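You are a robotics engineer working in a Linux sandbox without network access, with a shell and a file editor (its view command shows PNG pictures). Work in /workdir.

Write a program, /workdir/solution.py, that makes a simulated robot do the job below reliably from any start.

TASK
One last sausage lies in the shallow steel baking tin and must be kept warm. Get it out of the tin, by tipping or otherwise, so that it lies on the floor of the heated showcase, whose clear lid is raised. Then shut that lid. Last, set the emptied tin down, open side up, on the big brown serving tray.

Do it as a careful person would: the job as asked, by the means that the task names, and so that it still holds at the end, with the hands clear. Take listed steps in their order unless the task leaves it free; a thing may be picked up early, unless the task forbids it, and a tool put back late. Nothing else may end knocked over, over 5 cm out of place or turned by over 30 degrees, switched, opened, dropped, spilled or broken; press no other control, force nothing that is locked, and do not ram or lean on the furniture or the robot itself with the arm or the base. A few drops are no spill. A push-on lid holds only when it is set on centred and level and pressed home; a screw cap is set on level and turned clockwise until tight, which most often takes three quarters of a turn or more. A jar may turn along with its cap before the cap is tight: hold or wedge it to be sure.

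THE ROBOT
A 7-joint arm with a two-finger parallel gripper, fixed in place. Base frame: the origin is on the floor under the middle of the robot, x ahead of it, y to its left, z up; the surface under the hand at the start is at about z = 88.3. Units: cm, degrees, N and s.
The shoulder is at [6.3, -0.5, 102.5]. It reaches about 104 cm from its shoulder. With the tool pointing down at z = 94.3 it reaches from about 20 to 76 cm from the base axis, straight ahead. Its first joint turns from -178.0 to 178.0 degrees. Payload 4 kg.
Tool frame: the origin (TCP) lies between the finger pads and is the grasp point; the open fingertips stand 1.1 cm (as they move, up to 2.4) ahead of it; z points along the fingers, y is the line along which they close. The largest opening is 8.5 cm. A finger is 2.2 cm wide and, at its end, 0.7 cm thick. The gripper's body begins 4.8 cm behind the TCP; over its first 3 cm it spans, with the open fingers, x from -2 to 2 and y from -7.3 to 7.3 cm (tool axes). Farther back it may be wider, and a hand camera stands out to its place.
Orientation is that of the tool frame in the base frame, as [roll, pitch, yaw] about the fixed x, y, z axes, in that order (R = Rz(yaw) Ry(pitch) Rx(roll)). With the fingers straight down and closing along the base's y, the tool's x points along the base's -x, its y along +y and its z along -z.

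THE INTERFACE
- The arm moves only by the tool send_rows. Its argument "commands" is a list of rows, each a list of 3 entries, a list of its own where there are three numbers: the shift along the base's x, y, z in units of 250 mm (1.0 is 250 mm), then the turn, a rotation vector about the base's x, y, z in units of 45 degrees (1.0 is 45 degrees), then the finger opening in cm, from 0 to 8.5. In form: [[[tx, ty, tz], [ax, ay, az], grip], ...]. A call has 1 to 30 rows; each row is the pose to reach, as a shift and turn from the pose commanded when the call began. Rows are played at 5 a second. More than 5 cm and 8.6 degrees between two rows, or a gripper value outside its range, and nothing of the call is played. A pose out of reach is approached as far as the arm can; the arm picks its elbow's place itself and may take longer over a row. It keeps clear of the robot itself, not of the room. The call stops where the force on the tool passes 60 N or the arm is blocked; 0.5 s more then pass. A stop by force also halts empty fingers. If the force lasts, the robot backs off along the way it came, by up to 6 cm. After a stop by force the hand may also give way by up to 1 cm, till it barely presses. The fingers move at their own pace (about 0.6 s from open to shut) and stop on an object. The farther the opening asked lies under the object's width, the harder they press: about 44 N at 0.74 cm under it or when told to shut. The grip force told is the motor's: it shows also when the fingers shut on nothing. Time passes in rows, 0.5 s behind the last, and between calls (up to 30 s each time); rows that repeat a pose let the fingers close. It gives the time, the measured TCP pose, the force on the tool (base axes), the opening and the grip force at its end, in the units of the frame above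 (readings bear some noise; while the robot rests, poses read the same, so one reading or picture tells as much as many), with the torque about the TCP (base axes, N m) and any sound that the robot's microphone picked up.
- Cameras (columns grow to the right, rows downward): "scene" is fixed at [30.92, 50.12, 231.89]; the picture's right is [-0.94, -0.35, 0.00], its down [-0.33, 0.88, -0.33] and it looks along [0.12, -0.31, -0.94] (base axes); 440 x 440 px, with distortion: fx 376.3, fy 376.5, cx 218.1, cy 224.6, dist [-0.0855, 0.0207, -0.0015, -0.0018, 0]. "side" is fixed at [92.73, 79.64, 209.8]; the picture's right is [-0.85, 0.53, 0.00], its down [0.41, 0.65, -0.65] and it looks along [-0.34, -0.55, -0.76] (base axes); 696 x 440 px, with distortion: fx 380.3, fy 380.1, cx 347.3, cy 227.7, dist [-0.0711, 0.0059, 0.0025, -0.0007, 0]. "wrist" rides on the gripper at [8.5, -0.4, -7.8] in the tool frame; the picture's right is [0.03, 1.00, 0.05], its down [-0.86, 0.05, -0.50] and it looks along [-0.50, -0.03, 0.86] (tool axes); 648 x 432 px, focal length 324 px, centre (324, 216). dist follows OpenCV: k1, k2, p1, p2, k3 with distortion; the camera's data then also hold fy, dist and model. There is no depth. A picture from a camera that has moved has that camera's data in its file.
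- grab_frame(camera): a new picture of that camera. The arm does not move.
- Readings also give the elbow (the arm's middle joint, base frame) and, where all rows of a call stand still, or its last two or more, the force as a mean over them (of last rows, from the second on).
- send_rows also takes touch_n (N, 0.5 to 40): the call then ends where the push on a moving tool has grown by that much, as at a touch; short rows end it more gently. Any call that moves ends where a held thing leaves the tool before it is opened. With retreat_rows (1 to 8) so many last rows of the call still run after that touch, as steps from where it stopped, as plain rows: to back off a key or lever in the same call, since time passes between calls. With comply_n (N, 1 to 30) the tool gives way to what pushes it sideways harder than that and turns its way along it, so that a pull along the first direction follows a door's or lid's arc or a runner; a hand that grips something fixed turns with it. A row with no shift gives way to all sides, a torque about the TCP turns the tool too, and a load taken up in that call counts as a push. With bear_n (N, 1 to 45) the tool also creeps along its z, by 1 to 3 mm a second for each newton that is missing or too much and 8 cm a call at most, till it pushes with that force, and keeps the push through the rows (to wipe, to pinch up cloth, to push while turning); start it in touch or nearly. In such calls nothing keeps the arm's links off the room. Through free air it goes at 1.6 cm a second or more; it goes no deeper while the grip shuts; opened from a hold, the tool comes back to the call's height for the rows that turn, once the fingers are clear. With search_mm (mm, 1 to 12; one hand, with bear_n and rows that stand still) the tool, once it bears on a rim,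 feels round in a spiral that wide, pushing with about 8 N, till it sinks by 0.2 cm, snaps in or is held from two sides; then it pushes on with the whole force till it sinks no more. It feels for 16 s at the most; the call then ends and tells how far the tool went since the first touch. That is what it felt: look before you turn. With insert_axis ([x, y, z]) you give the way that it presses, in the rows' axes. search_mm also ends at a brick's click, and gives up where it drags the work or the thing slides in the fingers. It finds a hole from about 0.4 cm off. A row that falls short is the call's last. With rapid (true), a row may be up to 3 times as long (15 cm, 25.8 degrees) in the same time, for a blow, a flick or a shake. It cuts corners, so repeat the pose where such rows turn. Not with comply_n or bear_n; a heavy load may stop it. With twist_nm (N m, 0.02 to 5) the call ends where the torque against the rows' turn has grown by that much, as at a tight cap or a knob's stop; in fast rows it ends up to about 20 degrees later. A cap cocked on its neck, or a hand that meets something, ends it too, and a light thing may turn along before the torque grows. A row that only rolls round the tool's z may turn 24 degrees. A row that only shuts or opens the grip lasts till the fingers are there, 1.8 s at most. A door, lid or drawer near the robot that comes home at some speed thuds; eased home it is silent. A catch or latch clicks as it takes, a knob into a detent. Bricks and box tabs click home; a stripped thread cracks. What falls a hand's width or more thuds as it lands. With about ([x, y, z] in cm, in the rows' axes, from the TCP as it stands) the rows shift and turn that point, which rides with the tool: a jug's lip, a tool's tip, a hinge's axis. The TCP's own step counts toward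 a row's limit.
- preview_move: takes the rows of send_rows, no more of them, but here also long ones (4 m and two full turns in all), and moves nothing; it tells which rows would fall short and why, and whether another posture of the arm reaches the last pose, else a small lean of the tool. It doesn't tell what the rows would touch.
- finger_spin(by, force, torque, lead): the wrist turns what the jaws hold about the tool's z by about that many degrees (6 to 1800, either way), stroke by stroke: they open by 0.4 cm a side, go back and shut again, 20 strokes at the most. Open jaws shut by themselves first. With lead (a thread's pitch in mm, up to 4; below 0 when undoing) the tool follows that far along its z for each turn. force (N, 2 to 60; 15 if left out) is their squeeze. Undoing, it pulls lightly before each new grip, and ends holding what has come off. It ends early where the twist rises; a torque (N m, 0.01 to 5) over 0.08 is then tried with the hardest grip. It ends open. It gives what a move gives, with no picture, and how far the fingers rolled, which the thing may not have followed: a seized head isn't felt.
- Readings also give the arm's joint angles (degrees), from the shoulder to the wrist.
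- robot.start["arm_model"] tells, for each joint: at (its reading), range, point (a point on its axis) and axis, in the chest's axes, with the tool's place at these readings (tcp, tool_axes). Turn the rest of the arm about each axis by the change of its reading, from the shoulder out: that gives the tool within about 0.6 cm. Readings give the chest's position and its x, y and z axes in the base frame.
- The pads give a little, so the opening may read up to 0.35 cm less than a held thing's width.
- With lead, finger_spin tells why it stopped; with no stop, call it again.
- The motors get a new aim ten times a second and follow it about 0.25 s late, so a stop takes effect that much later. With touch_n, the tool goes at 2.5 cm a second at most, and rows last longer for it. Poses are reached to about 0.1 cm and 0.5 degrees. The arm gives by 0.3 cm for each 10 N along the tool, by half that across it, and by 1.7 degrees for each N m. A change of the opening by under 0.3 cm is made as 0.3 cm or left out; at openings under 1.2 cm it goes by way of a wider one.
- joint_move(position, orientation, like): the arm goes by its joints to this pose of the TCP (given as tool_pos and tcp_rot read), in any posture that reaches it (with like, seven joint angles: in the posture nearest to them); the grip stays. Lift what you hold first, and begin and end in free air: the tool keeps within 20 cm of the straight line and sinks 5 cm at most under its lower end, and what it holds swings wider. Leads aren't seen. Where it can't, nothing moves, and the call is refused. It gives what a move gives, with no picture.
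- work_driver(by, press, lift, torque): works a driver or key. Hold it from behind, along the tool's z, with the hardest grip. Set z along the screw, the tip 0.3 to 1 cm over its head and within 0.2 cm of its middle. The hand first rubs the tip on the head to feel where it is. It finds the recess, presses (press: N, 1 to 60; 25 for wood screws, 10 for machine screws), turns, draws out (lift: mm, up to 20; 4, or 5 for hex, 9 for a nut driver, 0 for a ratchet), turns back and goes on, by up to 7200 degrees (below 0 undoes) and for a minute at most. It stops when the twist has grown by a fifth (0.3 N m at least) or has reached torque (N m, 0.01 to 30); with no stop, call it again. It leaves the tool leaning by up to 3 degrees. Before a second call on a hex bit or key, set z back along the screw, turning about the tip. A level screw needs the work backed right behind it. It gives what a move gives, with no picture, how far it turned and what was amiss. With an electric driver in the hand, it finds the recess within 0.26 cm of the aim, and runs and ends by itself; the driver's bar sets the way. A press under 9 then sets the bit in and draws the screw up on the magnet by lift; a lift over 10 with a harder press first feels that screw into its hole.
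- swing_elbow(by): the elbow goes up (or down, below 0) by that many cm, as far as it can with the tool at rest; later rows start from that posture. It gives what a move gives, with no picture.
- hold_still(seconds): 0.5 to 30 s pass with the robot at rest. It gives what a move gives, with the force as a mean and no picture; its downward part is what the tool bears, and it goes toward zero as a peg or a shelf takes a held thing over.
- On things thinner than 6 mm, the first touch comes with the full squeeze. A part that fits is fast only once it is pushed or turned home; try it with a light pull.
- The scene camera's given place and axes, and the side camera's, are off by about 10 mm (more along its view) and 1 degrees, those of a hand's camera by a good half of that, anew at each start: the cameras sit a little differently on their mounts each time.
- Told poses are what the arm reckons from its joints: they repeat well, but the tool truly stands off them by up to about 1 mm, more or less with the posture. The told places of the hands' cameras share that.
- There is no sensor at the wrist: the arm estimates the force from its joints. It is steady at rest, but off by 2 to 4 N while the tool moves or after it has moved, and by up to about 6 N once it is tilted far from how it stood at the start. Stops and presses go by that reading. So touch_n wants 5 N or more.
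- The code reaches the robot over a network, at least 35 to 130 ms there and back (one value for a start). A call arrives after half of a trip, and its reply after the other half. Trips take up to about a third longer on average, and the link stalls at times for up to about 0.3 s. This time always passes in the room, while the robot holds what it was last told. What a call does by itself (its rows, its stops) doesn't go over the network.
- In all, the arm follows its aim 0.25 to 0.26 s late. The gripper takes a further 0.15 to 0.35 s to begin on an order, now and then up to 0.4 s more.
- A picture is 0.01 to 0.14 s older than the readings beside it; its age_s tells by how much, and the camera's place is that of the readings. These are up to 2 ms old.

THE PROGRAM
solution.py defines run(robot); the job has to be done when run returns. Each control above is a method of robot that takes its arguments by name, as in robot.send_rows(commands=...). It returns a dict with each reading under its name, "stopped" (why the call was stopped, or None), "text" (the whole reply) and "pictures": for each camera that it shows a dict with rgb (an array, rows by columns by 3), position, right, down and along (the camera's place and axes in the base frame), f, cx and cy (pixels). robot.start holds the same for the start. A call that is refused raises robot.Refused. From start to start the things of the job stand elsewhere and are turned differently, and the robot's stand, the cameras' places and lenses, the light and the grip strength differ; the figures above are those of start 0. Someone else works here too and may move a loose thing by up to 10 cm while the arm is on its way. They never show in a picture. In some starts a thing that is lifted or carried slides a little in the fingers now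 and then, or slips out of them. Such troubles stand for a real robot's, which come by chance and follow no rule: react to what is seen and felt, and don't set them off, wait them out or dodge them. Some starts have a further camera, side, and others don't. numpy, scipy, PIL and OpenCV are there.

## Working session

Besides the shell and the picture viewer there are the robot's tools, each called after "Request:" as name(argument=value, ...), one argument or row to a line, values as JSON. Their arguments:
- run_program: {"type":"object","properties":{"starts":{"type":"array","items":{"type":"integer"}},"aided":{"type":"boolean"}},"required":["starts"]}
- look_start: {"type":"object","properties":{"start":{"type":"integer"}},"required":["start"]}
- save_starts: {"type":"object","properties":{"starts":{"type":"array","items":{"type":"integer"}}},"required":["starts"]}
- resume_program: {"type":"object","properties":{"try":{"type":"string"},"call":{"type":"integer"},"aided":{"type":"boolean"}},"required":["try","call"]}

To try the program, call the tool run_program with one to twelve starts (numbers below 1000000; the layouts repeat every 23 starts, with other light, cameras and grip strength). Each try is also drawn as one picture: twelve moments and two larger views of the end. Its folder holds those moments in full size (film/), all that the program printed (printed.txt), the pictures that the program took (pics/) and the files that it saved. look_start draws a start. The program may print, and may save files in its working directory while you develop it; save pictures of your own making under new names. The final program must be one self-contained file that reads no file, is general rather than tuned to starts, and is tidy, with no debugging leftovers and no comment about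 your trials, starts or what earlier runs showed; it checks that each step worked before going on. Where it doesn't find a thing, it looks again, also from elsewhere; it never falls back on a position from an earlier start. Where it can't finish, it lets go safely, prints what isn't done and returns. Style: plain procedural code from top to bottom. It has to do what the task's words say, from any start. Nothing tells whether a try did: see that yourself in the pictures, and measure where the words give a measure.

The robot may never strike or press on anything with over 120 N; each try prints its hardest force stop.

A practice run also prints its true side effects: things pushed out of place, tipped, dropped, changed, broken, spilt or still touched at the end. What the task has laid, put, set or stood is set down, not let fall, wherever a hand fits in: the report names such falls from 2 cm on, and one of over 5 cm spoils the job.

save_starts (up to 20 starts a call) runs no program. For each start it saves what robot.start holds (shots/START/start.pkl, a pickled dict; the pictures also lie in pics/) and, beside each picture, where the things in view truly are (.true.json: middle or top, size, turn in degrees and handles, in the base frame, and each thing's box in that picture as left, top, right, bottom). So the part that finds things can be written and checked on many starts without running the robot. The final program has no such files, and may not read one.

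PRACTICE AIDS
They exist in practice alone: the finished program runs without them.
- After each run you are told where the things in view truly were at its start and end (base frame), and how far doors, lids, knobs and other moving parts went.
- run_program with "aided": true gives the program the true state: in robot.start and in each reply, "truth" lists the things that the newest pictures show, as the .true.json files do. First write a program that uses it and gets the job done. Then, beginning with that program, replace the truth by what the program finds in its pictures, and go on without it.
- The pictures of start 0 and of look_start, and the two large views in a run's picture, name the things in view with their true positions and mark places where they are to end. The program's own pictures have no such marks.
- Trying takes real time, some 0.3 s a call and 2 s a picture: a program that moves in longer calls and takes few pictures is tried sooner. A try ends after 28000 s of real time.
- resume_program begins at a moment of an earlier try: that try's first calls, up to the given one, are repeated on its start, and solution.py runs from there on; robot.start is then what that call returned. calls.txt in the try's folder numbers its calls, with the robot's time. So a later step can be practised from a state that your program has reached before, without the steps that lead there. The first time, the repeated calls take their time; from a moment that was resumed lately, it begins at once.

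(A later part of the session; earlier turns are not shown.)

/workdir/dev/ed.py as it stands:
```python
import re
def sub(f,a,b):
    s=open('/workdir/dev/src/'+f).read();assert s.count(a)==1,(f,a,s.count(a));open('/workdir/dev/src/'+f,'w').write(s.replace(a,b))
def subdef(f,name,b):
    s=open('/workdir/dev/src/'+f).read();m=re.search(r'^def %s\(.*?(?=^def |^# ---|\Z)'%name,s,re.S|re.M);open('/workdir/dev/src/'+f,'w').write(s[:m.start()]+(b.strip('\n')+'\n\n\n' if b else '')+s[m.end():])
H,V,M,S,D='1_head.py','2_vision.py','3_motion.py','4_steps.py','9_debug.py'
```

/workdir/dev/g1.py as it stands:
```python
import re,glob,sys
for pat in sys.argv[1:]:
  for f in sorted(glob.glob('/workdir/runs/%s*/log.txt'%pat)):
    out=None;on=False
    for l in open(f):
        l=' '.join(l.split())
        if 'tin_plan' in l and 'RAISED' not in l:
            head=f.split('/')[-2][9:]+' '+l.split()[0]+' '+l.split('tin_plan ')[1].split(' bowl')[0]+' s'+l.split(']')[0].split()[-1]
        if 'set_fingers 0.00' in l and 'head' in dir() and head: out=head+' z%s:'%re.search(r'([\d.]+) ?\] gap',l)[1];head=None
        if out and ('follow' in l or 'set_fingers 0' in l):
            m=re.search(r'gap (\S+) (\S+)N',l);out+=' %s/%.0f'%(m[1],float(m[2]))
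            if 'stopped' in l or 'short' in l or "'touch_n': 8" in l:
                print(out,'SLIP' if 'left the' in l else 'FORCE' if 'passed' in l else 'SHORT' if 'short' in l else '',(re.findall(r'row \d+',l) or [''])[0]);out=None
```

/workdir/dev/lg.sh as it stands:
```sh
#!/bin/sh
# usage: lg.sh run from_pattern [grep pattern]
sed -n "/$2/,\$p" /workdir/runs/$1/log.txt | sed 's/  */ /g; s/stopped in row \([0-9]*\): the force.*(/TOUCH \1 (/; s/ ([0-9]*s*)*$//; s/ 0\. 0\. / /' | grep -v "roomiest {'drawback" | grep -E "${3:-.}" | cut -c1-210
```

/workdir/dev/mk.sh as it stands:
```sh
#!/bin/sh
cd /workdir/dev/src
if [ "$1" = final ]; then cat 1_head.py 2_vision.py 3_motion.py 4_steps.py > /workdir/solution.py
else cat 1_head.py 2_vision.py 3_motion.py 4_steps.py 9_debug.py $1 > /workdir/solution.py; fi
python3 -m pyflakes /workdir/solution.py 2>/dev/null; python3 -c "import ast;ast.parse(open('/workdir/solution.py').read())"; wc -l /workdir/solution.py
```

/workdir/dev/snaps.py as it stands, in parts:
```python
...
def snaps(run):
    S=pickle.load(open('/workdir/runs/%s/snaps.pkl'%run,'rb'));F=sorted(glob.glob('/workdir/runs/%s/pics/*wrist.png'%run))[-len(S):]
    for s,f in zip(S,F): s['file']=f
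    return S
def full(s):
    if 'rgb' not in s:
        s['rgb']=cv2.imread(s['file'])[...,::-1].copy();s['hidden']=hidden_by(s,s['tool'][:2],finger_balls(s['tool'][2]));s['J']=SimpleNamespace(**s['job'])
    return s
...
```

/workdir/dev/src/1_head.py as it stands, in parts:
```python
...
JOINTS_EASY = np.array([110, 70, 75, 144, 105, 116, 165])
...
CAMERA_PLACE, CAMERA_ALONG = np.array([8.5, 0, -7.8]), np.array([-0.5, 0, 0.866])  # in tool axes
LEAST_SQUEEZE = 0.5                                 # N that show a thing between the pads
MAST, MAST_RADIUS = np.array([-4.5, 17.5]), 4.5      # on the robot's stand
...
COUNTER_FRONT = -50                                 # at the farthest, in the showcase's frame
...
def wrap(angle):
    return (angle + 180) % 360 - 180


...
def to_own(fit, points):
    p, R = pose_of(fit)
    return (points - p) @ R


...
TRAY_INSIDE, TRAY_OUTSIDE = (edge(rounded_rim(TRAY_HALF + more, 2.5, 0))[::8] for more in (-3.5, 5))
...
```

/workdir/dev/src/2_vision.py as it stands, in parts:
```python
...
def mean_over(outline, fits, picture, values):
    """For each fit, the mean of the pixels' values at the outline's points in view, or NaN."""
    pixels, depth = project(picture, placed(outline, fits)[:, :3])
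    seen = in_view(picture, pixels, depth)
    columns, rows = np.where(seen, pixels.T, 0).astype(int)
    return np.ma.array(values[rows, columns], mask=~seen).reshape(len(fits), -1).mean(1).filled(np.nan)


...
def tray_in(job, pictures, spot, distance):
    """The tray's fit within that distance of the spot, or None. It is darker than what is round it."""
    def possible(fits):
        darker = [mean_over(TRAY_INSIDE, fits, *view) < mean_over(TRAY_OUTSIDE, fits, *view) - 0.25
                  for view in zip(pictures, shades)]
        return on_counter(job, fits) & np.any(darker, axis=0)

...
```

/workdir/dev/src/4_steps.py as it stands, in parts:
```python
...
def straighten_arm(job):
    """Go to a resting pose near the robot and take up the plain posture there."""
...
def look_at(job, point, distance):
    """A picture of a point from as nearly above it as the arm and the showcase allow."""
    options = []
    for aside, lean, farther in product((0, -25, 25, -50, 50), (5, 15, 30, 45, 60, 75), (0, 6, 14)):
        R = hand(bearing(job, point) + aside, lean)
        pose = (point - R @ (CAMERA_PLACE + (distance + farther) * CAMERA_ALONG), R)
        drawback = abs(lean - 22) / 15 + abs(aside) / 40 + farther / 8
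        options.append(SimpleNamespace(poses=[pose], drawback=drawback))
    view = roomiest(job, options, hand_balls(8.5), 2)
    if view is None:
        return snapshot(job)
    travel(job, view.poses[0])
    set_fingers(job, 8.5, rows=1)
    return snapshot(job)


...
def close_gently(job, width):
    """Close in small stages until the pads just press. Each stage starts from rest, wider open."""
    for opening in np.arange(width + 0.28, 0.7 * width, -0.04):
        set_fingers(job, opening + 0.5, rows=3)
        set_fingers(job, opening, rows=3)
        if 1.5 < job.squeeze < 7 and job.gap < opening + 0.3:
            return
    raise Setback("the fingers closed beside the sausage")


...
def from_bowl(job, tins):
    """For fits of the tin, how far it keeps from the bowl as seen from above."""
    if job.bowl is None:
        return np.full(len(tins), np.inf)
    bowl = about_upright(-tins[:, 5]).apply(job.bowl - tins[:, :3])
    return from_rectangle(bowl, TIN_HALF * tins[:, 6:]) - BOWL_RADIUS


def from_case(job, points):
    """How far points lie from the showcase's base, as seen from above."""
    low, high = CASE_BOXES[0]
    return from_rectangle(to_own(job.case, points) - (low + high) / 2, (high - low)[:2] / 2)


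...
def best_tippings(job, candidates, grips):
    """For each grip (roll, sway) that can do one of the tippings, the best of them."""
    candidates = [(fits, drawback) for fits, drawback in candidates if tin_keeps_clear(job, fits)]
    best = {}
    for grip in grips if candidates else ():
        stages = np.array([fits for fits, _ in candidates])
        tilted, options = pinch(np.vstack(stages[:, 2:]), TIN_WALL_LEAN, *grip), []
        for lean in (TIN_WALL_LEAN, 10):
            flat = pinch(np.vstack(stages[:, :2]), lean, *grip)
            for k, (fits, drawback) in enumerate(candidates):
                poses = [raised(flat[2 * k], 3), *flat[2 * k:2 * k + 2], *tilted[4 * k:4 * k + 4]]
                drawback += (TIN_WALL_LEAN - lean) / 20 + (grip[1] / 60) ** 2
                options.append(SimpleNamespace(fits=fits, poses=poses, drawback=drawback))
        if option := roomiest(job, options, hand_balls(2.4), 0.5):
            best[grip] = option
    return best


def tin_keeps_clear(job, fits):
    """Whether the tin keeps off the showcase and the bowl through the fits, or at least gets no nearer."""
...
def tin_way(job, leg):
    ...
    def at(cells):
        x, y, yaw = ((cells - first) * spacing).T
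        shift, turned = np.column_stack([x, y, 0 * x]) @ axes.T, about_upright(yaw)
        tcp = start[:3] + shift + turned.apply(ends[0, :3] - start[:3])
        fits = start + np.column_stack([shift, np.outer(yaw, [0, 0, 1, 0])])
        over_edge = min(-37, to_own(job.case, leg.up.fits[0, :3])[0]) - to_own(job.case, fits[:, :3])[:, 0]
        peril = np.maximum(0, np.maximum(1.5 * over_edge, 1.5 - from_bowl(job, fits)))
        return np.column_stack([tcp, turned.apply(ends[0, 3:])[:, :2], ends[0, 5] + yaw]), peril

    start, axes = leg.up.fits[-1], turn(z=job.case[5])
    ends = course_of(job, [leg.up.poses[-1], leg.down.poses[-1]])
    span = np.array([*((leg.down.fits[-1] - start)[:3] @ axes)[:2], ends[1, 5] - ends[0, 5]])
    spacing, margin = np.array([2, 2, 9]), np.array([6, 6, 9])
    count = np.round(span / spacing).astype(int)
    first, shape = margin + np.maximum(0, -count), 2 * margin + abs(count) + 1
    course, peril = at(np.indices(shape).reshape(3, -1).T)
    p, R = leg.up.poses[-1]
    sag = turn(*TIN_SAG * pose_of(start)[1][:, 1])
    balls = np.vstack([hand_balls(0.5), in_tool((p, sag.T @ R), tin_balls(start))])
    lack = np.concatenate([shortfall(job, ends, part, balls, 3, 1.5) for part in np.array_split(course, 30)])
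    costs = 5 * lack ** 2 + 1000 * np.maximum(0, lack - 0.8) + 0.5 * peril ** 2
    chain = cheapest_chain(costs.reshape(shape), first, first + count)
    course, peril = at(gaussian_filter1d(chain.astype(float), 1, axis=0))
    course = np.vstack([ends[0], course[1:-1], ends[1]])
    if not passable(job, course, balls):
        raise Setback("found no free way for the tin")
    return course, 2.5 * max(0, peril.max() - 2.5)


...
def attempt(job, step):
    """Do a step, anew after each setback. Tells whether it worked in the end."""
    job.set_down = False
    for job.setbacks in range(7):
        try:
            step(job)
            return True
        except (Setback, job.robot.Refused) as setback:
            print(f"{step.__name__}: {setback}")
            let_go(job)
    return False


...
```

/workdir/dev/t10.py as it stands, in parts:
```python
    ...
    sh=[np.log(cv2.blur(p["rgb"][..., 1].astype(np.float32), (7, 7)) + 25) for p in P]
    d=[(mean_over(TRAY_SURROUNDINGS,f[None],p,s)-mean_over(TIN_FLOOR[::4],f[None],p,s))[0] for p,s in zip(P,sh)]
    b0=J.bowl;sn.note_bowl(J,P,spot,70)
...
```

```bash
cd /workdir/dev && python3 g1.py 040 | grep "^95\|^88" | awk '{print $1, ($0~/SLIP/)}' | sort | uniq -c; grep -l "sausage" ../runs/0*/printed.txt | xargs grep -h "^put_sausage" | sort | uniq -c; for r in 046_start103 046_start94 046_start107; do ./lg.sh $r "shut_lid ==" "fell short" | grep follow | cut -c1-170; done; grep -h "fell short" ../runs/046*/log.txt | grep follow | sed 's/  */ /g' | cut -c1-170; ./lg.sh 046_start112 "shut_lid ==" "search bak|plan|follow .*touch|0.00 |RAISED" | sed -n 8,24p | cut -c1-170
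```

```text
     13 88 0
     22 95 0
      1 put_sausage_in: stopped in row 1: the held thing left the tool; the commanded pose is now the measured one
      1 put_sausage_in: stopped in row 3: the held thing left the tool; the commanded pose is now the measured one
      7 put_sausage_in: the showcase's floor is out of reach
t466 follow -> [ 60.1 36.5 123. 3.3 -44.9 4.2] | p [ 69.25 32.43 123.14] gap 8.49 0.1N F [-0.8, 1.0, -0.6] q [176 -42 97 57 70 73 -35] | the arm fell short
t370 follow -> [ 47.8 -32.3 123.9 -9.2 -11.9 -37.7] | p [ 52.15 -26.86 126.29] gap 8.51 0.0N F [-1.6, -1.0, 0.6] q [-175 -30 -91 53 -52 100 28] | the arm fell short
t372 follow {'touch_n': 12} -> [ 50.8 -26.2 129.5 -11.2 -23. -30.7] | p [ 51.9 -26.57 127.19] gap 8.51 0.1N F [-0.2, -0.9, 0.9] q [-176 -30 -90 52 -52 101 27] | the arm f
t400 follow -> [ 41.6 -52.6 124.3 -24.9 -16.8 -55.9] | p [ 49.4 -41.44 125.31] gap 8.51 0.2N F [-0.9, -0.5, 1.6] q [-175 -27 -90 75 -57 67 38] | the arm fell short
t370 follow -> [ 58.3 -32.8 131.9 -1.6 -45. -2.1] | p [ 55.89 -29.71 130.36] gap 8.51 0.1N F [0.0, 1.9, -0.3] q [ -62 54 -139 48 -89 -109 176] | the arm fell short
t373 follow {'touch_n': 12} -> [ 53.7 -29.6 133.1 -1.3 -38.7 -1.9] | p [ 55.27 -29.74 130.96] gap 8.51 0.0N F [0.2, 0.5, -1.3] q [ -63 53 -138 47 -91 -109 176] | the arm 
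t386 follow -> [ 42.7 36.5 125.5 29.7 4.1 97.8] | p [ 59.24 29.13 123.61] gap 8.51 0.0N F [0.6, 1.7, 0.5] q [ -4 66 -144 63 -84 -106 175] | the arm fell short
t389 follow {'touch_n': 12} -> [ 58.1 27.1 126.2 36.2 -20.7 62.3] | p [ 58.61 27.86 125.03] gap 8.51 0.0N F [0.9, 0.0, 1.1] q [ -6 64 -142 61 -88 -105 176] | the arm fell
t398 follow -> [ 42.7 36.5 125.5 29.7 4.1 97.8] | p [ 47.94 34.51 126.74] gap 8.51 0.1N F [1.6, 0.1, 1.1] q [ 9 55 -139 54 -90 -117 175] | the arm fell short
t401 follow {'touch_n': 12} -> [ 47.2 32.9 129.8 27.5 -12.2 72.5] | p [ 47.51 33.91 127.78] gap 8.51 0.1N F [0.8, 1.3, 1.0] q [ 8 54 -139 52 -91 -118 176] | the arm fell 
t466 follow -> [ 60.1 36.5 123. 3.3 -44.9 4.2] | p [ 69.25 32.43 123.14] gap 8.49 0.1N F [-0.8, 1.0, -0.6] q [176 -42 97 57 70 73 -35] | the arm fell short (2s)
t454 follow -> [ 63.2 31.5 125.6 24.6 -17.1 55.2] | p [ 62.1 28.44 133.18] gap 8.51 0.1N F [1.4, 1.7, 1.7] q [175 -34 97 38 52 89 -8] | the arm fell short (2s)
t500 follow -> [ 20.1 45.1 130.8 28.6 -9. 72.6] | p [ 23.78 46.08 129.42] gap 8.52 0.0N F [0.3, 0.8, -1.0] q [ 77 5 14 65 173 -79 -170] | the arm fell short (3s)
t370 follow -> [ 58.3 -32.8 131.9 -1.6 -45. -2.1] | p [ 55.89 -29.71 130.36] gap 8.51 0.1N F [0.0, 1.9, -0.3] q [ -62 54 -139 48 -89 -109 176] | the arm fell short (4s)
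t373 follow {'touch_n': 12} -> [ 53.7 -29.6 133.1 -1.3 -38.7 -1.9] | p [ 55.27 -29.74 130.96] gap 8.51 0.0N F [0.2, 0.5, -1.3] q [ -63 53 -138 47 -91 -109 176] | the arm 
t386 follow -> [ 42.7 36.5 125.5 29.7 4.1 97.8] | p [ 59.24 29.13 123.61] gap 8.51 0.0N F [0.6, 1.7, 0.5] q [ -4 66 -144 63 -84 -106 175] | the arm fell short (3s)
t389 follow {'touch_n': 12} -> [ 58.1 27.1 126.2 36.2 -20.7 62.3] | p [ 58.61 27.86 125.03] gap 8.51 0.0N F [0.9, 0.0, 1.1] q [ -6 64 -142 61 -88 -105 176] | the arm fell
t398 follow -> [ 42.7 36.5 125.5 29.7 4.1 97.8] | p [ 47.94 34.51 126.74] gap 8.51 0.1N F [1.6, 0.1, 1.1] q [ 9 55 -139 54 -90 -117 175] | the arm fell short (4s)
t401 follow {'touch_n': 12} -> [ 47.2 32.9 129.8 27.5 -12.2 72.5] | p [ 47.51 33.91 127.78] gap 8.51 0.1N F [0.8, 1.3, 1.0] q [ 8 54 -139 52 -91 -118 176] | the arm fell 
t384 follow -> [ 24.9 -56.1 132.4 -42.7 -14.3 -71.4] | p [ 30.09 -42.34 130.13] gap 8.53 0.1N F [0.7, -1.5, -0.6] q [-175 -17 -87 65 -26 81 17] | the arm fell short (5s)
t401 follow -> [ 24.9 -56.1 132.4 -42.7 -14.3 -71.4] | p [ 31.55 -40.01 130.61] gap 8.53 0.0N F [0.2, -2.4, 0.0] q [-175 -14 -92 62 -22 84 23] | the arm fell short (5s)
t428 follow -> [ 30.6 -48.4 131.8 -40.1 -20.4 -63.1] | p [ 31.87 -43.69 130.31] gap 8.51 0.1N F [0.8, 1.8, -1.7] q [-176 -16 -87 67 -30 76 18] | the arm fell short (3s)
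t370 follow -> [ 47.8 -32.3 123.9 -9.2 -11.9 -37.7] | p [ 52.15 -26.86 126.29] gap 8.51 0.0N F [-1.6, -1.0, 0.6] q [-175 -30 -91 53 -52 100 28] | the arm fell short (3s)
t372 follow {'touch_n': 12} -> [ 50.8 -26.2 129.5 -11.2 -23. -30.7] | p [ 51.9 -26.57 127.19] gap 8.51 0.1N F [-0.2, -0.9, 0.9] q [-176 -30 -90 52 -52 101 27] | the arm f
t400 follow -> [ 41.6 -52.6 124.3 -24.9 -16.8 -55.9] | p [ 49.4 -41.44 125.31] gap 8.51 0.2N F [-0.9, -0.5, 1.6] q [-175 -27 -90 75 -57 67 38] | the arm fell short (3s)
t173 search baking tray [ 31.17 -21.82 88.44 -48.44 0.96] 0.33 TRUE [30.8, -22.2, 88.9] yaw -139.0 tilt 1
t177 follow {'touch_n': 6} -> [ 26.8 -15.2 89.8 -39.3 20.2 33.2] | p [ 26.74 -15.24 91.11] gap 2.65 0.2N F [-1.5, 0.2, -0.6] q [-10 25 -21 129 45 69 -12] | TOUCH 13
t181 follow {'touch_n': 6} -> [ 26.7 -15.2 89.8 -39. 20.4 32.9] | p [ 26.74 -15.18 90.91] gap 1.24 0.0N F [-1.3, 0.1, 0.5] q [ -9 25 -21 129 45 69 -12] | TOUCH 4
t183 set_fingers 0.00 p [ 26.76 -15.18 90.92] gap 0.36 40.4N F [-0.8, -0.7, -0.5] q [ -9 25 -21 129 45 69 -12]
t190 follow -> [ 27.8 -16.4 106.6 -15.7 39.9 46.8] | p [ 27.76 -16.44 105.54] gap 0.00 31.5N F [-1.4, -1.2, -1.3] q [-28 21 -22 96 26 104 48] | stopped in row 15: the hel
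t190 put_tin_on_tray RAISED Setback('stopped in row 15: the held thing left the tool; the commanded pose is now the measured one')
t193 follow {'touch_n': 12} -> [ 30. -15.6 108.1 -15.7 39.7 46.4] | p [ 30.05 -15.54 108.16] gap 1.40 0.0N F [-3.0, -1.8, -0.1] q [-25 22 -22 89 26 109 49] |
t207 search baking tray [ 28.26 -18.92 88.44 -51.36 0.96] 0.33 TRUE [28.2, -19.2, 88.8] yaw -141.0 tilt 0
t212 search baking tray [ 28.18 -19.07 88.44 -51.25 0.96] 0.41 TRUE [28.2, -19.2, 88.8] yaw -141.0 tilt 0
t212 tin_plan N 35 tilt 37 grip (20, -90, -40) 20 bowl 0.0 d 4.5 room 3.1 [ 88.66 -29.72 90.44 -2.93 0.96]
t221 search baking tray [ 28.51 -18.87 88.4 -50.66 0.96] 0.32 TRUE [28.2, -19.2, 88.8] yaw -141.0 tilt 0
t221 search baking tray [ 28.68 -18.71 88.44 -50.54 0.96] 0.32 TRUE [28.2, -19.2, 88.8] yaw -141.0 tilt 0
t225 follow {'touch_n': 6} -> [ 24.5 -12. 89.8 -38.7 21. 31.8] | p [ 24.59 -12.01 90.48] gap 2.65 0.5N F [-1.3, -0.8, -0.3] q [ 1 24 -15 132 39 66 -14] | TOUCH 15
t229 follow {'touch_n': 6} -> [ 24.6 -12. 89.8 -38.4 21.1 31.6] | p [ 24.56 -12.01 90.25] gap 1.24 0.3N F [-1.2, -0.9, -0.3] q [ 2 24 -15 132 39 66 -15] | TOUCH 4
t231 set_fingers 0.00 p [ 24.46 -11.91 90.3 ] gap 0.72 43.4N F [-2.8, 2.0, 1.2] q [ 2 24 -15 132 39 66 -15]
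t232 follow -> [ 24.5 -12. 92.4 -38.4 21.4 31.4] | p [ 24.49 -12.1 91.22] gap 0.00 34.9N F [-3.8, -0.2, -2.6] q [ 1 23 -15 131 38 68 -13] | stopped in row 4: the held thi
t232 put_tin_on_tray RAISED Setback('stopped in row 4: the held thing left the tool; the commanded pose is now the measured one')
```

```bash
cd /workdir/dev && cat > e9.py <<'E'
from ed import *
sub(S,'''def from_case(job, points):''','''def peril(job, fits):
    """For fits of the carried tin, how much too near the bowl or the counter's edge a slip would leave it."""
    over_edge = COUNTER_FRONT + 10 - to_own(job.case, fits[:, :3])[:, 0]
    return np.maximum(0, np.maximum(1.5 * over_edge, 1.5 - from_bowl(job, fits)))


def from_case(job, points):''')
sub(S,'''        over_edge = min(-37, to_own(job.case, leg.up.fits[0, :3])[0]) - to_own(job.case, fits[:, :3])[:, 0]
        peril = np.maximum(0, np.maximum(1.5 * over_edge, 1.5 - from_bowl(job, fits)))
        return np.column_stack([tcp, turned.apply(ends[0, 3:])[:, :2], ends[0, 5] + yaw]), peril
''','''        return np.column_stack([tcp, turned.apply(ends[0, 3:])[:, :2], ends[0, 5] + yaw]), peril(job, fits)
''')
sub(S,"course, peril = at(np.indices","course, perils = at(np.indices")
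sub(S,"0.5 * peril ** 2","0.5 * perils ** 2")
sub(S,"course, peril = at(gauss","course, perils = at(gauss")
sub(S,"peril.max() - 2.5","perils.max() - 2.5")
sub(S,"""    candidates = [(fits, drawback) for fits, drawback in candidates if tin_keeps_clear(job, fits)]
""","""    candidates = [(fits, drawback + peril(job, fits).max() ** 2 / 12)
                  for fits, drawback in candidates if tin_keeps_clear(job, fits)]
""")
sub(S,'''and the showcase allow."""
    options = []
''','''and the showcase allow."""
    if (np.abs(job.joints) > JOINTS_EASY).any():
        straighten_arm(job)
    options = []
''')
sub(S,"np.arange(width + 0.28, 0.7 * width, -0.04)","np.arange(width + 0.32, width - 0.4, -0.02)")
sub(S,"if 1.5 < job.squeeze < 7 and","if 1 < job.squeeze < 7 and")
sub(H,"LEAST_SQUEEZE = 0.5   ","LEAST_SQUEEZE = 0.35  ")
sub(S,"for job.setbacks in range(7):","for job.setbacks in range(10):")
E
python3 e9.py; ./mk.sh; cat > t11.py <<'E'
# tray finder on pictures with the tin on the tray
from snaps import *
import snaps as sn
_s=sn.search;last={}
def s2(*a,**k):
    r=_s(*a,**k);last['r']=r;return r
sn.search=s2
R=[r.split('/')[-2] for r in sorted(glob.glob('/workdir/runs/%s*/snaps.pkl'%sys.argv[2]))]
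for r in R[int(sys.argv[1])::2]:
    S=snaps(r)
    if len(S)<10 or 'done.' not in open('/workdir/runs/%s/printed.txt'%r).read(): continue
    s=full(S[-2]);J=s['J'];t=s['truth']['serving tray']
    sn.tray_in(J,[s],J.tray[:3],25);f,sc=last['r']
    sh=np.log(cv2.blur(s["rgb"][..., 1].astype(np.float32), (7, 7)) + 25)
    d=(mean_over(TRAY_OUTSIDE,f[None],s,sh)-mean_over(TRAY_INSIDE,f[None],s,sh))[0]
    print(r[9:],'%.1f %.0f sc %.2f d %.2f |'%(np.linalg.norm(f[:2]-t['centre'][:2]),wrap(2*(f[5]-t['yaw']-90))/2,sc,d),flush=True)
E
export OMP_NUM_THREADS=1; (python3 t11.py 0 '0[34]' > out/a.txt 2>&1 & python3 t11.py 1 '0[34]' > out/b.txt 2>&1; wait); cat out/a.txt out/b.txt | paste - - - -
sed -i 's/TRAY_SURROUNDINGS/TRAY_OUTSIDE/; s/TIN_FLOOR\[::4\]/TRAY_INSIDE/' t10.py;  (python3 t10.py 0 '04[56]' > out/a.txt 2>&1 & python3 t10.py 1 '04[56]' > out/b.txt 2>&1; wait); cat out/a.txt out/b.txt | sort | sed 's/_start/ /' | paste - - | cut -c1-130
```

```text
1401 /workdir/solution.py
71 0.3 -1 sc 0.56 d 1.07 |	73 0.2 -0 sc 0.48 d 1.30 |	78 0.2 0 sc 0.45 d 1.16 |	80 0.2 0 sc 0.51 d 1.10 |
82 0.3 0 sc 0.41 d 1.07 |	86 0.4 0 sc 0.50 d 1.23 |	89 0.3 -0 sc 0.45 d 1.31 |	91 0.1 0 sc 0.50 d 1.29 |
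93 0.2 -0 sc 0.44 d 1.25 |	97 0.2 -0 sc 0.58 d 1.13 |	101 0.1 0 sc 0.47 d 1.26 |	110 0.1 0 sc 0.43 d 1.13 |
117 0.3 0 sc 0.57 d 1.20 |	119 0.2 -0 sc 0.48 d 1.35 |	79 0.2 -1 sc 0.53 d 1.17 |	95 0.1 -0 sc 0.57 d 1.24 |
109 0.2 0 sc 0.54 d 1.41 |	74 0.2 1 sc 0.53 d 1.30 |	79 0.2 -1 sc 0.53 d 1.21 |	81 0.1 0 sc 0.57 d 1.04 |
84 0.1 0 sc 0.57 d 1.20 |	88 0.2 -0 sc 0.58 d 1.21 |	90 0.2 -0 sc 0.44 d 1.46 |	92 0.0 0 sc 0.54 d 1.03 |
94 0.4 -1 sc 0.49 d 1.23 |	96 0.1 -0 sc 0.47 d 1.14 |	98 0.4 -0 sc 0.54 d 1.31 |	102 0.3 -0 sc 0.54 d 1.21 |
118 0.3 -0 sc 0.46 d 1.14 |	72 0.2 -1 sc 0.53 d 1.12 |	92 0.1 -0 sc 0.54 d 1.08 |	99 0.3 0 sc 0.53 d 1.14 |
045 101 0.4 0 sc 0.63 [1.18 1.19  nan] bowl 0.59 0.0	045 102 0.3 -1 sc 0.61 [1.23 1.22 0.98] bowl 0.58 0.2
045 110 1.4 1 sc 0.56 [1.08 1.1  0.93] bowl 0.59 0.1	045 111 0.3 -1 sc 0.52 [1.17 1.22 0.79] bowl 0.63 0.0
045 117 0.2 -1 sc 0.61 [1.15 1.13 1.  ] bowl 0.60 0.2	045 118 0.5 0 sc 0.58 [1.18 1.12 1.04] bowl 0.54 0.0
045 119 0.3 -0 sc 0.63 [1.18 1.16 0.73] bowl 0.58 0.1	045 72 0.1 0 sc 0.61 [1.22 1.12 0.91] bowl 0.58 0.1
045 79 0.3 -0 sc 0.64 [1.11 1.08 0.9 ] bowl 0.58 0.1	045 92 0.1 0 sc 0.61 [1.16 1.1  0.94] bowl 0.63 0.1
045 95 0.1 -1 sc 0.60 [1.24 1.18 0.78] bowl 0.59 0.1	045 99 0.5 -0 sc 0.59 [1.17 1.15 0.75] bowl 0.61 0.1
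046 100 1.5 -0 sc 0.57 [1.2  1.12 0.97] bowl 0.61 0.0	046 102 0.2 -0 sc 0.60 [1.22 1.22 1.  ] bowl 0.58 0.1
046 103 0.2 0 sc 0.60 [1.07 1.08 0.69] bowl 0.64 0.1	046 104 0.3 -0 sc 0.55 [1.25 0.98 0.92] bowl 0.58 0.0
046 105 0.2 -0 sc 0.59 [1.28 1.12 1.11] bowl 0.61 0.2	046 106 0.3 0 sc 0.59 [1.1  1.15 0.93] bowl 0.57 0.1
046 107 0.4 0 sc 0.61 [1.2  1.16 0.88] bowl 0.60 0.1	046 108 0.2 0 sc 0.62 [1.1  1.09 1.1 ] bowl 0.54 0.0
046 109 0.2 1 sc 0.63 [1.12 1.15  nan] bowl 0.57 0.3	046 111 0.3 -1 sc 0.55 [1.16 1.2  0.8 ] bowl 0.62 0.1
046 112 1.0 -0 sc 0.60 [1.17 1.23 1.  ] bowl 0.61 0.1	046 94 0.3 -0 sc 0.60 [1.23 1.16 0.99] bowl 0.58 0.1
```

```bash
cd /workdir/dev && python3 - <<'E'
from ed import *
sub(V,"*view) - 0.25","*view) - 0.4")
E
./mk.sh
```

```text
1401 /workdir/solution.py
```

Request:
run_program(
  starts=[103,113,114,115,116,120,121,122,123,124,134,141],
  aided=true,
)

```text
start 103: the program ran to its end; ended at 250 s after 112 calls; force stops 0; side effects: none; picture: runs/047_start103/film.png
truly, at the start (base frame, cm): sausage middle [39.7, 25.3, 89.6], turned -95.0 degrees; heated showcase floor top [72.3, -22.7, 96.8], turned -95.0 degrees; showcase lid middle [68.7, -22.4, 145.0], turned to 61.3 degrees (shut 0.0, open 72.0); baking tray middle [39.7, 25.4, 89.0], turned -95.0 degrees; serving tray middle [82.4, 37.5, 89.3], turned 89.0 degrees
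truly, at the end (base frame, cm): sausage middle [67.4, -12.1, 97.8], turned -94.0 degrees; heated showcase floor top [72.3, -22.7, 96.8], turned -95.0 degrees; showcase lid middle [66.1, -22.1, 126.0], turned to -0.0 degrees (shut 0.0, open 72.0); baking tray middle [82.8, 37.6, 89.5], turned 80.0 degrees; serving tray middle [82.4, 37.5, 89.3], turned 89.0 degrees
truly, parts that move: showcase lid turns from 0 (shut) to 72 (open) degrees: 61.3 at the start, -0 to 61.3 on the way, -0 at the end; showcase heat dial turns from 0 (shut) to 180 (open) degrees: 0 at the start, 0 to 0 on the way, 0 at the end
The job is done.

start 113: the program ran to its end; ended at 244 s after 108 calls; force stops 0; side effects: none; picture: runs/047_start113/film.png
truly, at the start (base frame, cm): sausage middle [38.2, 5.2, 89.2], turned -95.0 degrees; heated showcase floor top [72.3, -31.5, 96.3], turned -95.0 degrees; showcase lid middle [71.0, -31.4, 147.0], turned to 71.5 degrees (shut 0.0, open 72.0); baking tray middle [38.2, 5.4, 88.4], turned -95.0 degrees; serving tray middle [77.4, 41.3, 88.7], turned -71.0 degrees
truly, at the end (base frame, cm): sausage middle [67.1, -21.1, 97.4], turned -94.0 degrees; heated showcase floor top [72.3, -31.5, 96.3], turned -95.0 degrees; showcase lid middle [66.1, -31.0, 125.5], turned to -0.0 degrees (shut 0.0, open 72.0); baking tray middle [78.7, 41.1, 88.9], turned 106.0 degrees; serving tray middle [77.7, 41.4, 88.7], turned -71.0 degrees
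truly, parts that move: showcase lid turns from 0 (shut) to 72 (open) degrees: 71.5 at the start, -0 to 71.5 on the way, -0 at the end; showcase heat dial turns from 0 (shut) to 180 (open) degrees: 0 at the start, 0 to 0 on the way, 0 at the end
The job is done.

start 114: the program ran to its end; ended at 294 s after 131 calls; force stops 0; side effects: none; picture: runs/047_start114/film.png
truly, at the start (base frame, cm): sausage middle [42.5, 4.2, 90.6], turned -90.0 degrees; heated showcase floor top [73.2, -24.3, 97.6], turned -90.0 degrees; showcase lid middle [68.2, -24.4, 143.7], turned to 53.3 degrees (shut 0.0, open 72.0); baking tray middle [42.5, 4.4, 89.9], turned -90.0 degrees; serving tray middle [71.5, 41.8, 90.2], turned 96.0 degrees
truly, at the end (base frame, cm): sausage middle [67.3, -14.4, 98.6], turned -88.0 degrees; heated showcase floor top [73.2, -24.3, 97.6], turned -90.0 degrees; showcase lid middle [67.0, -24.4, 126.7], turned to -0.0 degrees (shut 0.0, open 72.0); baking tray middle [72.3, 42.0, 90.3], turned -94.0 degrees; serving tray middle [71.8, 41.7, 90.2], turned 96.0 degrees; cereal bowl middle [35.6, 36.0, 91.6], turned -67.0 degrees
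truly, parts that move: showcase lid turns from 0 (shut) to 72 (open) degrees: 53.3 at the start, -0 to 53.3 on the way, -0 at the end; showcase heat dial turns from 0 (shut) to 180 (open) degrees: 0 at the start, 0 to 0 on the way, 0 at the end
put_tin_on_tray: stopped in row 14: the held thing left the tool; the commanded pose is now the measured one
The job is done.

start 115: the program ran to its end; ended at 289 s after 128 calls; force stops 0; side effects: none; picture: runs/047_start115/film.png
truly, at the start (base frame, cm): sausage middle [37.2, 20.6, 89.9], turned -89.0 degrees; heated showcase floor top [74.9, -14.5, 97.0], turned -89.0 degrees; showcase lid middle [69.5, -14.6, 142.6], turned to 51.6 degrees (shut 0.0, open 72.0); baking tray middle [37.2, 20.8, 89.1], turned -89.0 degrees; serving tray middle [69.7, 52.1, 89.5], turned 178.0 degrees
truly, at the end (base frame, cm): sausage middle [68.7, -4.6, 98.1], turned -88.0 degrees; heated showcase floor top [74.9, -14.5, 97.0], turned -89.0 degrees; showcase lid middle [68.6, -14.6, 126.2], turned to -0.0 degrees (shut 0.0, open 72.0); baking tray middle [69.8, 53.0, 89.6], turned 8.0 degrees; serving tray middle [69.7, 52.3, 89.5], turned 178.0 degrees
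truly, parts that move: showcase lid turns from 0 (shut) to 72 (open) degrees: 51.6 at the start, -0 to 51.6 on the way, -0 at the end; showcase heat dial turns from 0 (shut) to 180 (open) degrees: 0 at the start, 0 to 0 on the way, 0 at the end
put_tin_on_tray: stopped in row 12: the held thing left the tool; the commanded pose is now the measured one
The job is done.

start 116: the program ran to its end; ended at 233 s after 103 calls; force stops 0; side effects: none; picture: runs/047_start116/film.png
truly, at the start (base frame, cm): sausage middle [30.2, 20.6, 90.1], turned -91.0 degrees; heated showcase floor top [66.6, -16.8, 97.3], turned -91.0 degrees; showcase lid middle [62.8, -16.7, 145.3], turned to 60.5 degrees (shut 0.0, open 72.0); baking tray middle [30.2, 20.8, 89.4], turned -91.0 degrees; serving tray middle [63.2, 61.6, 89.7], turned 151.0 degrees
truly, at the end (base frame, cm): sausage middle [60.8, -6.6, 98.3], turned -90.0 degrees; heated showcase floor top [66.6, -16.8, 97.3], turned -91.0 degrees; showcase lid middle [60.4, -16.7, 126.4], turned to -0.0 degrees (shut 0.0, open 72.0); baking tray middle [63.0, 61.5, 89.9], turned 140.0 degrees; serving tray middle [63.5, 61.8, 89.7], turned 150.0 degrees
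truly, parts that move: showcase lid turns from 0 (shut) to 72 (open) degrees: 60.5 at the start, -0 to 60.5 on the way, -0 at the end; showcase heat dial turns from 0 (shut) to 180 (open) degrees: 0 at the start, 0 to 0 on the way, 0 at the end
The job is done.

start 120: the program ran to its end; ended at 355 s after 143 calls; force stops 0; side effects: none; picture: runs/047_start120/film.png
truly, at the start (base frame, cm): sausage middle [38.1, -7.2, 89.4], turned -88.0 degrees; heated showcase floor top [69.7, -35.1, 96.5], turned -88.0 degrees; showcase lid middle [66.1, -35.2, 144.8], turned to 61.3 degrees (shut 0.0, open 72.0); baking tray middle [38.1, -7.0, 88.7], turned -88.0 degrees; serving tray middle [85.6, 28.5, 89.0], turned -25.0 degrees; cereal bowl middle [30.9, 22.8, 90.6], turned -51.0 degrees
truly, at the end (base frame, cm): sausage middle [65.5, -25.2, 97.5], turned -85.0 degrees; heated showcase floor top [69.7, -35.1, 96.5], turned -88.0 degrees; showcase lid middle [63.5, -35.3, 125.7], turned to -0.0 degrees (shut 0.0, open 72.0); baking tray middle [85.9, 28.8, 89.1], turned -15.0 degrees; serving tray middle [85.6, 28.5, 89.0], turned -25.0 degrees; cereal bowl middle [30.9, 22.8, 90.6], turned -51.0 degrees
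truly, parts that move: showcase lid turns from 0 (shut) to 72 (open) degrees: 61.3 at the start, -0 to 61.3 on the way, -0 at the end; showcase heat dial turns from 0 (shut) to 180 (open) degrees: 0 at the start, 0 to 0 on the way, 0 at the end
The job is done.

start 121: the program ran to its end; ended at 236 s after 95 calls; force stops 0; side effects: none; picture: runs/047_start121/film.png
truly, at the start (base frame, cm): sausage middle [32.9, -5.6, 90.3], turned -91.0 degrees; heated showcase floor top [69.6, -38.6, 97.5], turned -90.0 degrees; showcase lid middle [67.7, -38.6, 147.6], turned to 68.7 degrees (shut 0.0, open 72.0); baking tray middle [32.9, -5.4, 89.6], turned -90.0 degrees; serving tray middle [77.9, 34.8, 90.0], turned 82.0 degrees; cereal bowl middle [29.8, 29.7, 91.6], turned -51.0 degrees; bread plate middle [32.6, 27.3, 75.5], turned 96.0 degrees
truly, at the end (base frame, cm): sausage middle [63.6, -28.5, 98.5], turned -90.0 degrees; heated showcase floor top [69.6, -38.6, 97.5], turned -90.0 degrees; showcase lid middle [63.4, -38.6, 126.7], turned to -0.0 degrees (shut 0.0, open 72.0); baking tray middle [78.8, 34.9, 90.1], turned -97.0 degrees; serving tray middle [78.2, 34.8, 90.0], turned 82.0 degrees; cereal bowl middle [29.8, 29.7, 91.6], turned -51.0 degrees
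truly, parts that move: showcase lid turns from 0 (shut) to 72 (open) degrees: 68.7 at the start, -0 to 68.7 on the way, -0 at the end; showcase heat dial turns from 0 (shut) to 180 (open) degrees: 0 at the start, 0 to 0 on the way, 0 at the end
The job is done.

start 122: the program ran to its end; ended at 500 s after 199 calls; force stops 1, the hardest at 60 N; side effects: none; picture: runs/047_start122/film.png
truly, at the start (base frame, cm): sausage middle [37.5, 9.7, 89.6], turned -92.0 degrees; heated showcase floor top [68.3, -20.0, 96.7], turned -92.0 degrees; showcase lid middle [64.1, -19.8, 144.0], turned to 58.0 degrees (shut 0.0, open 72.0); baking tray middle [37.5, 9.9, 88.9], turned -92.0 degrees; serving tray middle [77.7, 37.0, 89.2], turned 41.0 degrees; showcase heat dial middle [45.6, -41.3, 93.2], turned to 0.0 degrees (shut 0.0, open 180.0)
truly, at the end (base frame, cm): sausage middle [62.7, -9.8, 97.7], turned -90.0 degrees; heated showcase floor top [68.3, -20.0, 96.7], turned -92.0 degrees; showcase lid middle [62.1, -19.8, 125.8], turned to -0.0 degrees (shut 0.0, open 72.0); baking tray middle [78.1, 36.7, 89.3], turned -138.0 degrees; serving tray middle [78.0, 36.7, 89.2], turned 42.0 degrees
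truly, parts that move: showcase lid turns from 0 (shut) to 72 (open) degrees: 58 at the start, -0 to 58 on the way, -0 at the end; showcase heat dial turns from 0 (shut) to 180 (open) degrees: 0 at the start, 0 to 0 on the way, 0 at the end
put_tin_on_tray: stopped in row 5: the held thing left the tool; the commanded pose is now the measured one
put_tin_on_tray: stopped in row 8: the held thing left the tool; the commanded pose is now the measured one
put_tin_on_tray: stopped in row 5: the force on the tool passed its limit at 60 N (the readings are from after the stop); the commanded pose is now the measured one
The job is done.

start 123: the program ran to its end; ended at 318 s after 136 calls; force stops 0; side effects: none; picture: runs/047_start123/film.png
truly, at the start (base frame, cm): sausage middle [31.3, 12.9, 89.5], turned -85.0 degrees; heated showcase floor top [71.1, -16.1, 96.7], turned -85.0 degrees; showcase lid middle [65.9, -16.6, 142.5], turned to 52.3 degrees (shut 0.0, open 72.0); baking tray middle [31.3, 13.1, 88.8], turned -85.0 degrees; serving tray middle [72.0, 58.7, 89.2], turned 162.0 degrees
truly, at the end (base frame, cm): sausage middle [64.8, -11.7, 97.7], turned -84.0 degrees; heated showcase floor top [71.1, -16.1, 96.7], turned -85.0 degrees; showcase lid middle [64.9, -16.6, 125.8], turned to -0.0 degrees (shut 0.0, open 72.0); baking tray middle [72.5, 59.3, 89.3], turned -18.0 degrees; serving tray middle [72.0, 58.7, 89.2], turned 162.0 degrees
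truly, parts that move: showcase lid turns from 0 (shut) to 72 (open) degrees: 52.3 at the start, -0 to 52.3 on the way, -0 at the end
The job is done.

start 124: the program ran to its end; ended at 256 s after 112 calls; force stops 0; side effects: none; picture: runs/047_start124/film.png
truly, at the start (base frame, cm): sausage middle [31.3, 21.9, 90.3], turned -89.0 degrees; heated showcase floor top [69.1, -22.2, 97.4], turned -89.0 degrees; showcase lid middle [64.4, -22.2, 144.2], turned to 56.0 degrees (shut 0.0, open 72.0); baking tray middle [31.3, 22.1, 89.5], turned -89.0 degrees; serving tray middle [74.7, 49.2, 89.9], turned -62.0 degrees
truly, at the end (base frame, cm): sausage middle [62.9, -12.3, 98.5], turned -88.0 degrees; heated showcase floor top [69.1, -22.2, 97.4], turned -89.0 degrees; showcase lid middle [62.9, -22.3, 126.6], turned to -0.0 degrees (shut 0.0, open 72.0); baking tray middle [75.1, 49.5, 90.0], turned 108.0 degrees; serving tray middle [74.7, 49.2, 89.9], turned -62.0 degrees
truly, parts that move: showcase lid turns from 0 (shut) to 72 (open) degrees: 56 at the start, -0 to 56 on the way, -0 at the end
The job is done.

start 134: the program ran to its end; ended at 416 s after 159 calls; force stops 0; side effects: none; picture: runs/047_start134/film.png
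truly, at the start (base frame, cm): sausage middle [33.4, 23.3, 89.7], turned -91.0 degrees; heated showcase floor top [69.9, -10.8, 96.7], turned -91.0 degrees; showcase lid middle [66.7, -10.7, 145.5], turned to 63.1 degrees (shut 0.0, open 72.0); baking tray middle [33.4, 23.5, 88.9], turned -91.0 degrees; serving tray middle [77.4, 64.9, 89.3], turned 93.0 degrees
truly, at the end (base frame, cm): sausage middle [64.3, -0.7, 97.9], turned -89.0 degrees; heated showcase floor top [69.9, -10.8, 96.7], turned -91.0 degrees; showcase lid middle [63.7, -10.7, 125.9], turned to -0.0 degrees (shut 0.0, open 72.0); baking tray middle [78.1, 64.1, 89.4], turned 82.0 degrees; serving tray middle [77.4, 64.9, 89.3], turned 93.0 degrees
truly, parts that move: showcase lid turns from 0 (shut) to 72 (open) degrees: 63.1 at the start, -0 to 63.1 on the way, -0 at the end; showcase heat dial turns from 0 (shut) to 180 (open) degrees: 0 at the start, 0 to 0 on the way, 0 at the end
The job is done.

start 141: the program ran to its end; ended at 247 s after 113 calls; force stops 0; side effects: none; picture: runs/047_start141/film.png
truly, at the start (base frame, cm): sausage middle [37.5, -1.9, 89.7], turned -91.0 degrees; heated showcase floor top [74.1, -24.4, 96.8], turned -91.0 degrees; showcase lid middle [72.9, -24.4, 147.6], turned to 71.9 degrees (shut 0.0, open 72.0); baking tray middle [37.5, -1.7, 89.0], turned -91.0 degrees; serving tray middle [76.0, 33.3, 89.3], turned -86.0 degrees; cereal bowl middle [38.9, 25.5, 90.9], turned -41.0 degrees; showcase heat dial middle [51.5, -45.9, 93.3], turned to 0.0 degrees (shut 0.0, open 180.0)
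truly, at the end (base frame, cm): sausage middle [68.5, -14.3, 97.8], turned -90.0 degrees; heated showcase floor top [74.1, -24.4, 96.8], turned -91.0 degrees; showcase lid middle [67.8, -24.3, 126.0], turned to -0.0 degrees (shut 0.0, open 72.0); baking tray middle [74.3, 32.8, 89.5], turned -86.0 degrees; serving tray middle [76.0, 33.3, 89.3], turned -86.0 degrees; cereal bowl middle [38.9, 25.5, 90.9], turned -41.0 degrees
truly, parts that move: showcase lid turns from 0 (shut) to 72 (open) degrees: 71.9 at the start, -0 to 71.9 on the way, -0 at the end; showcase heat dial turns from 0 (shut) to 180 (open) degrees: 0 at the start, 0 to 0 on the way, 0 at the end
The job is done.
```

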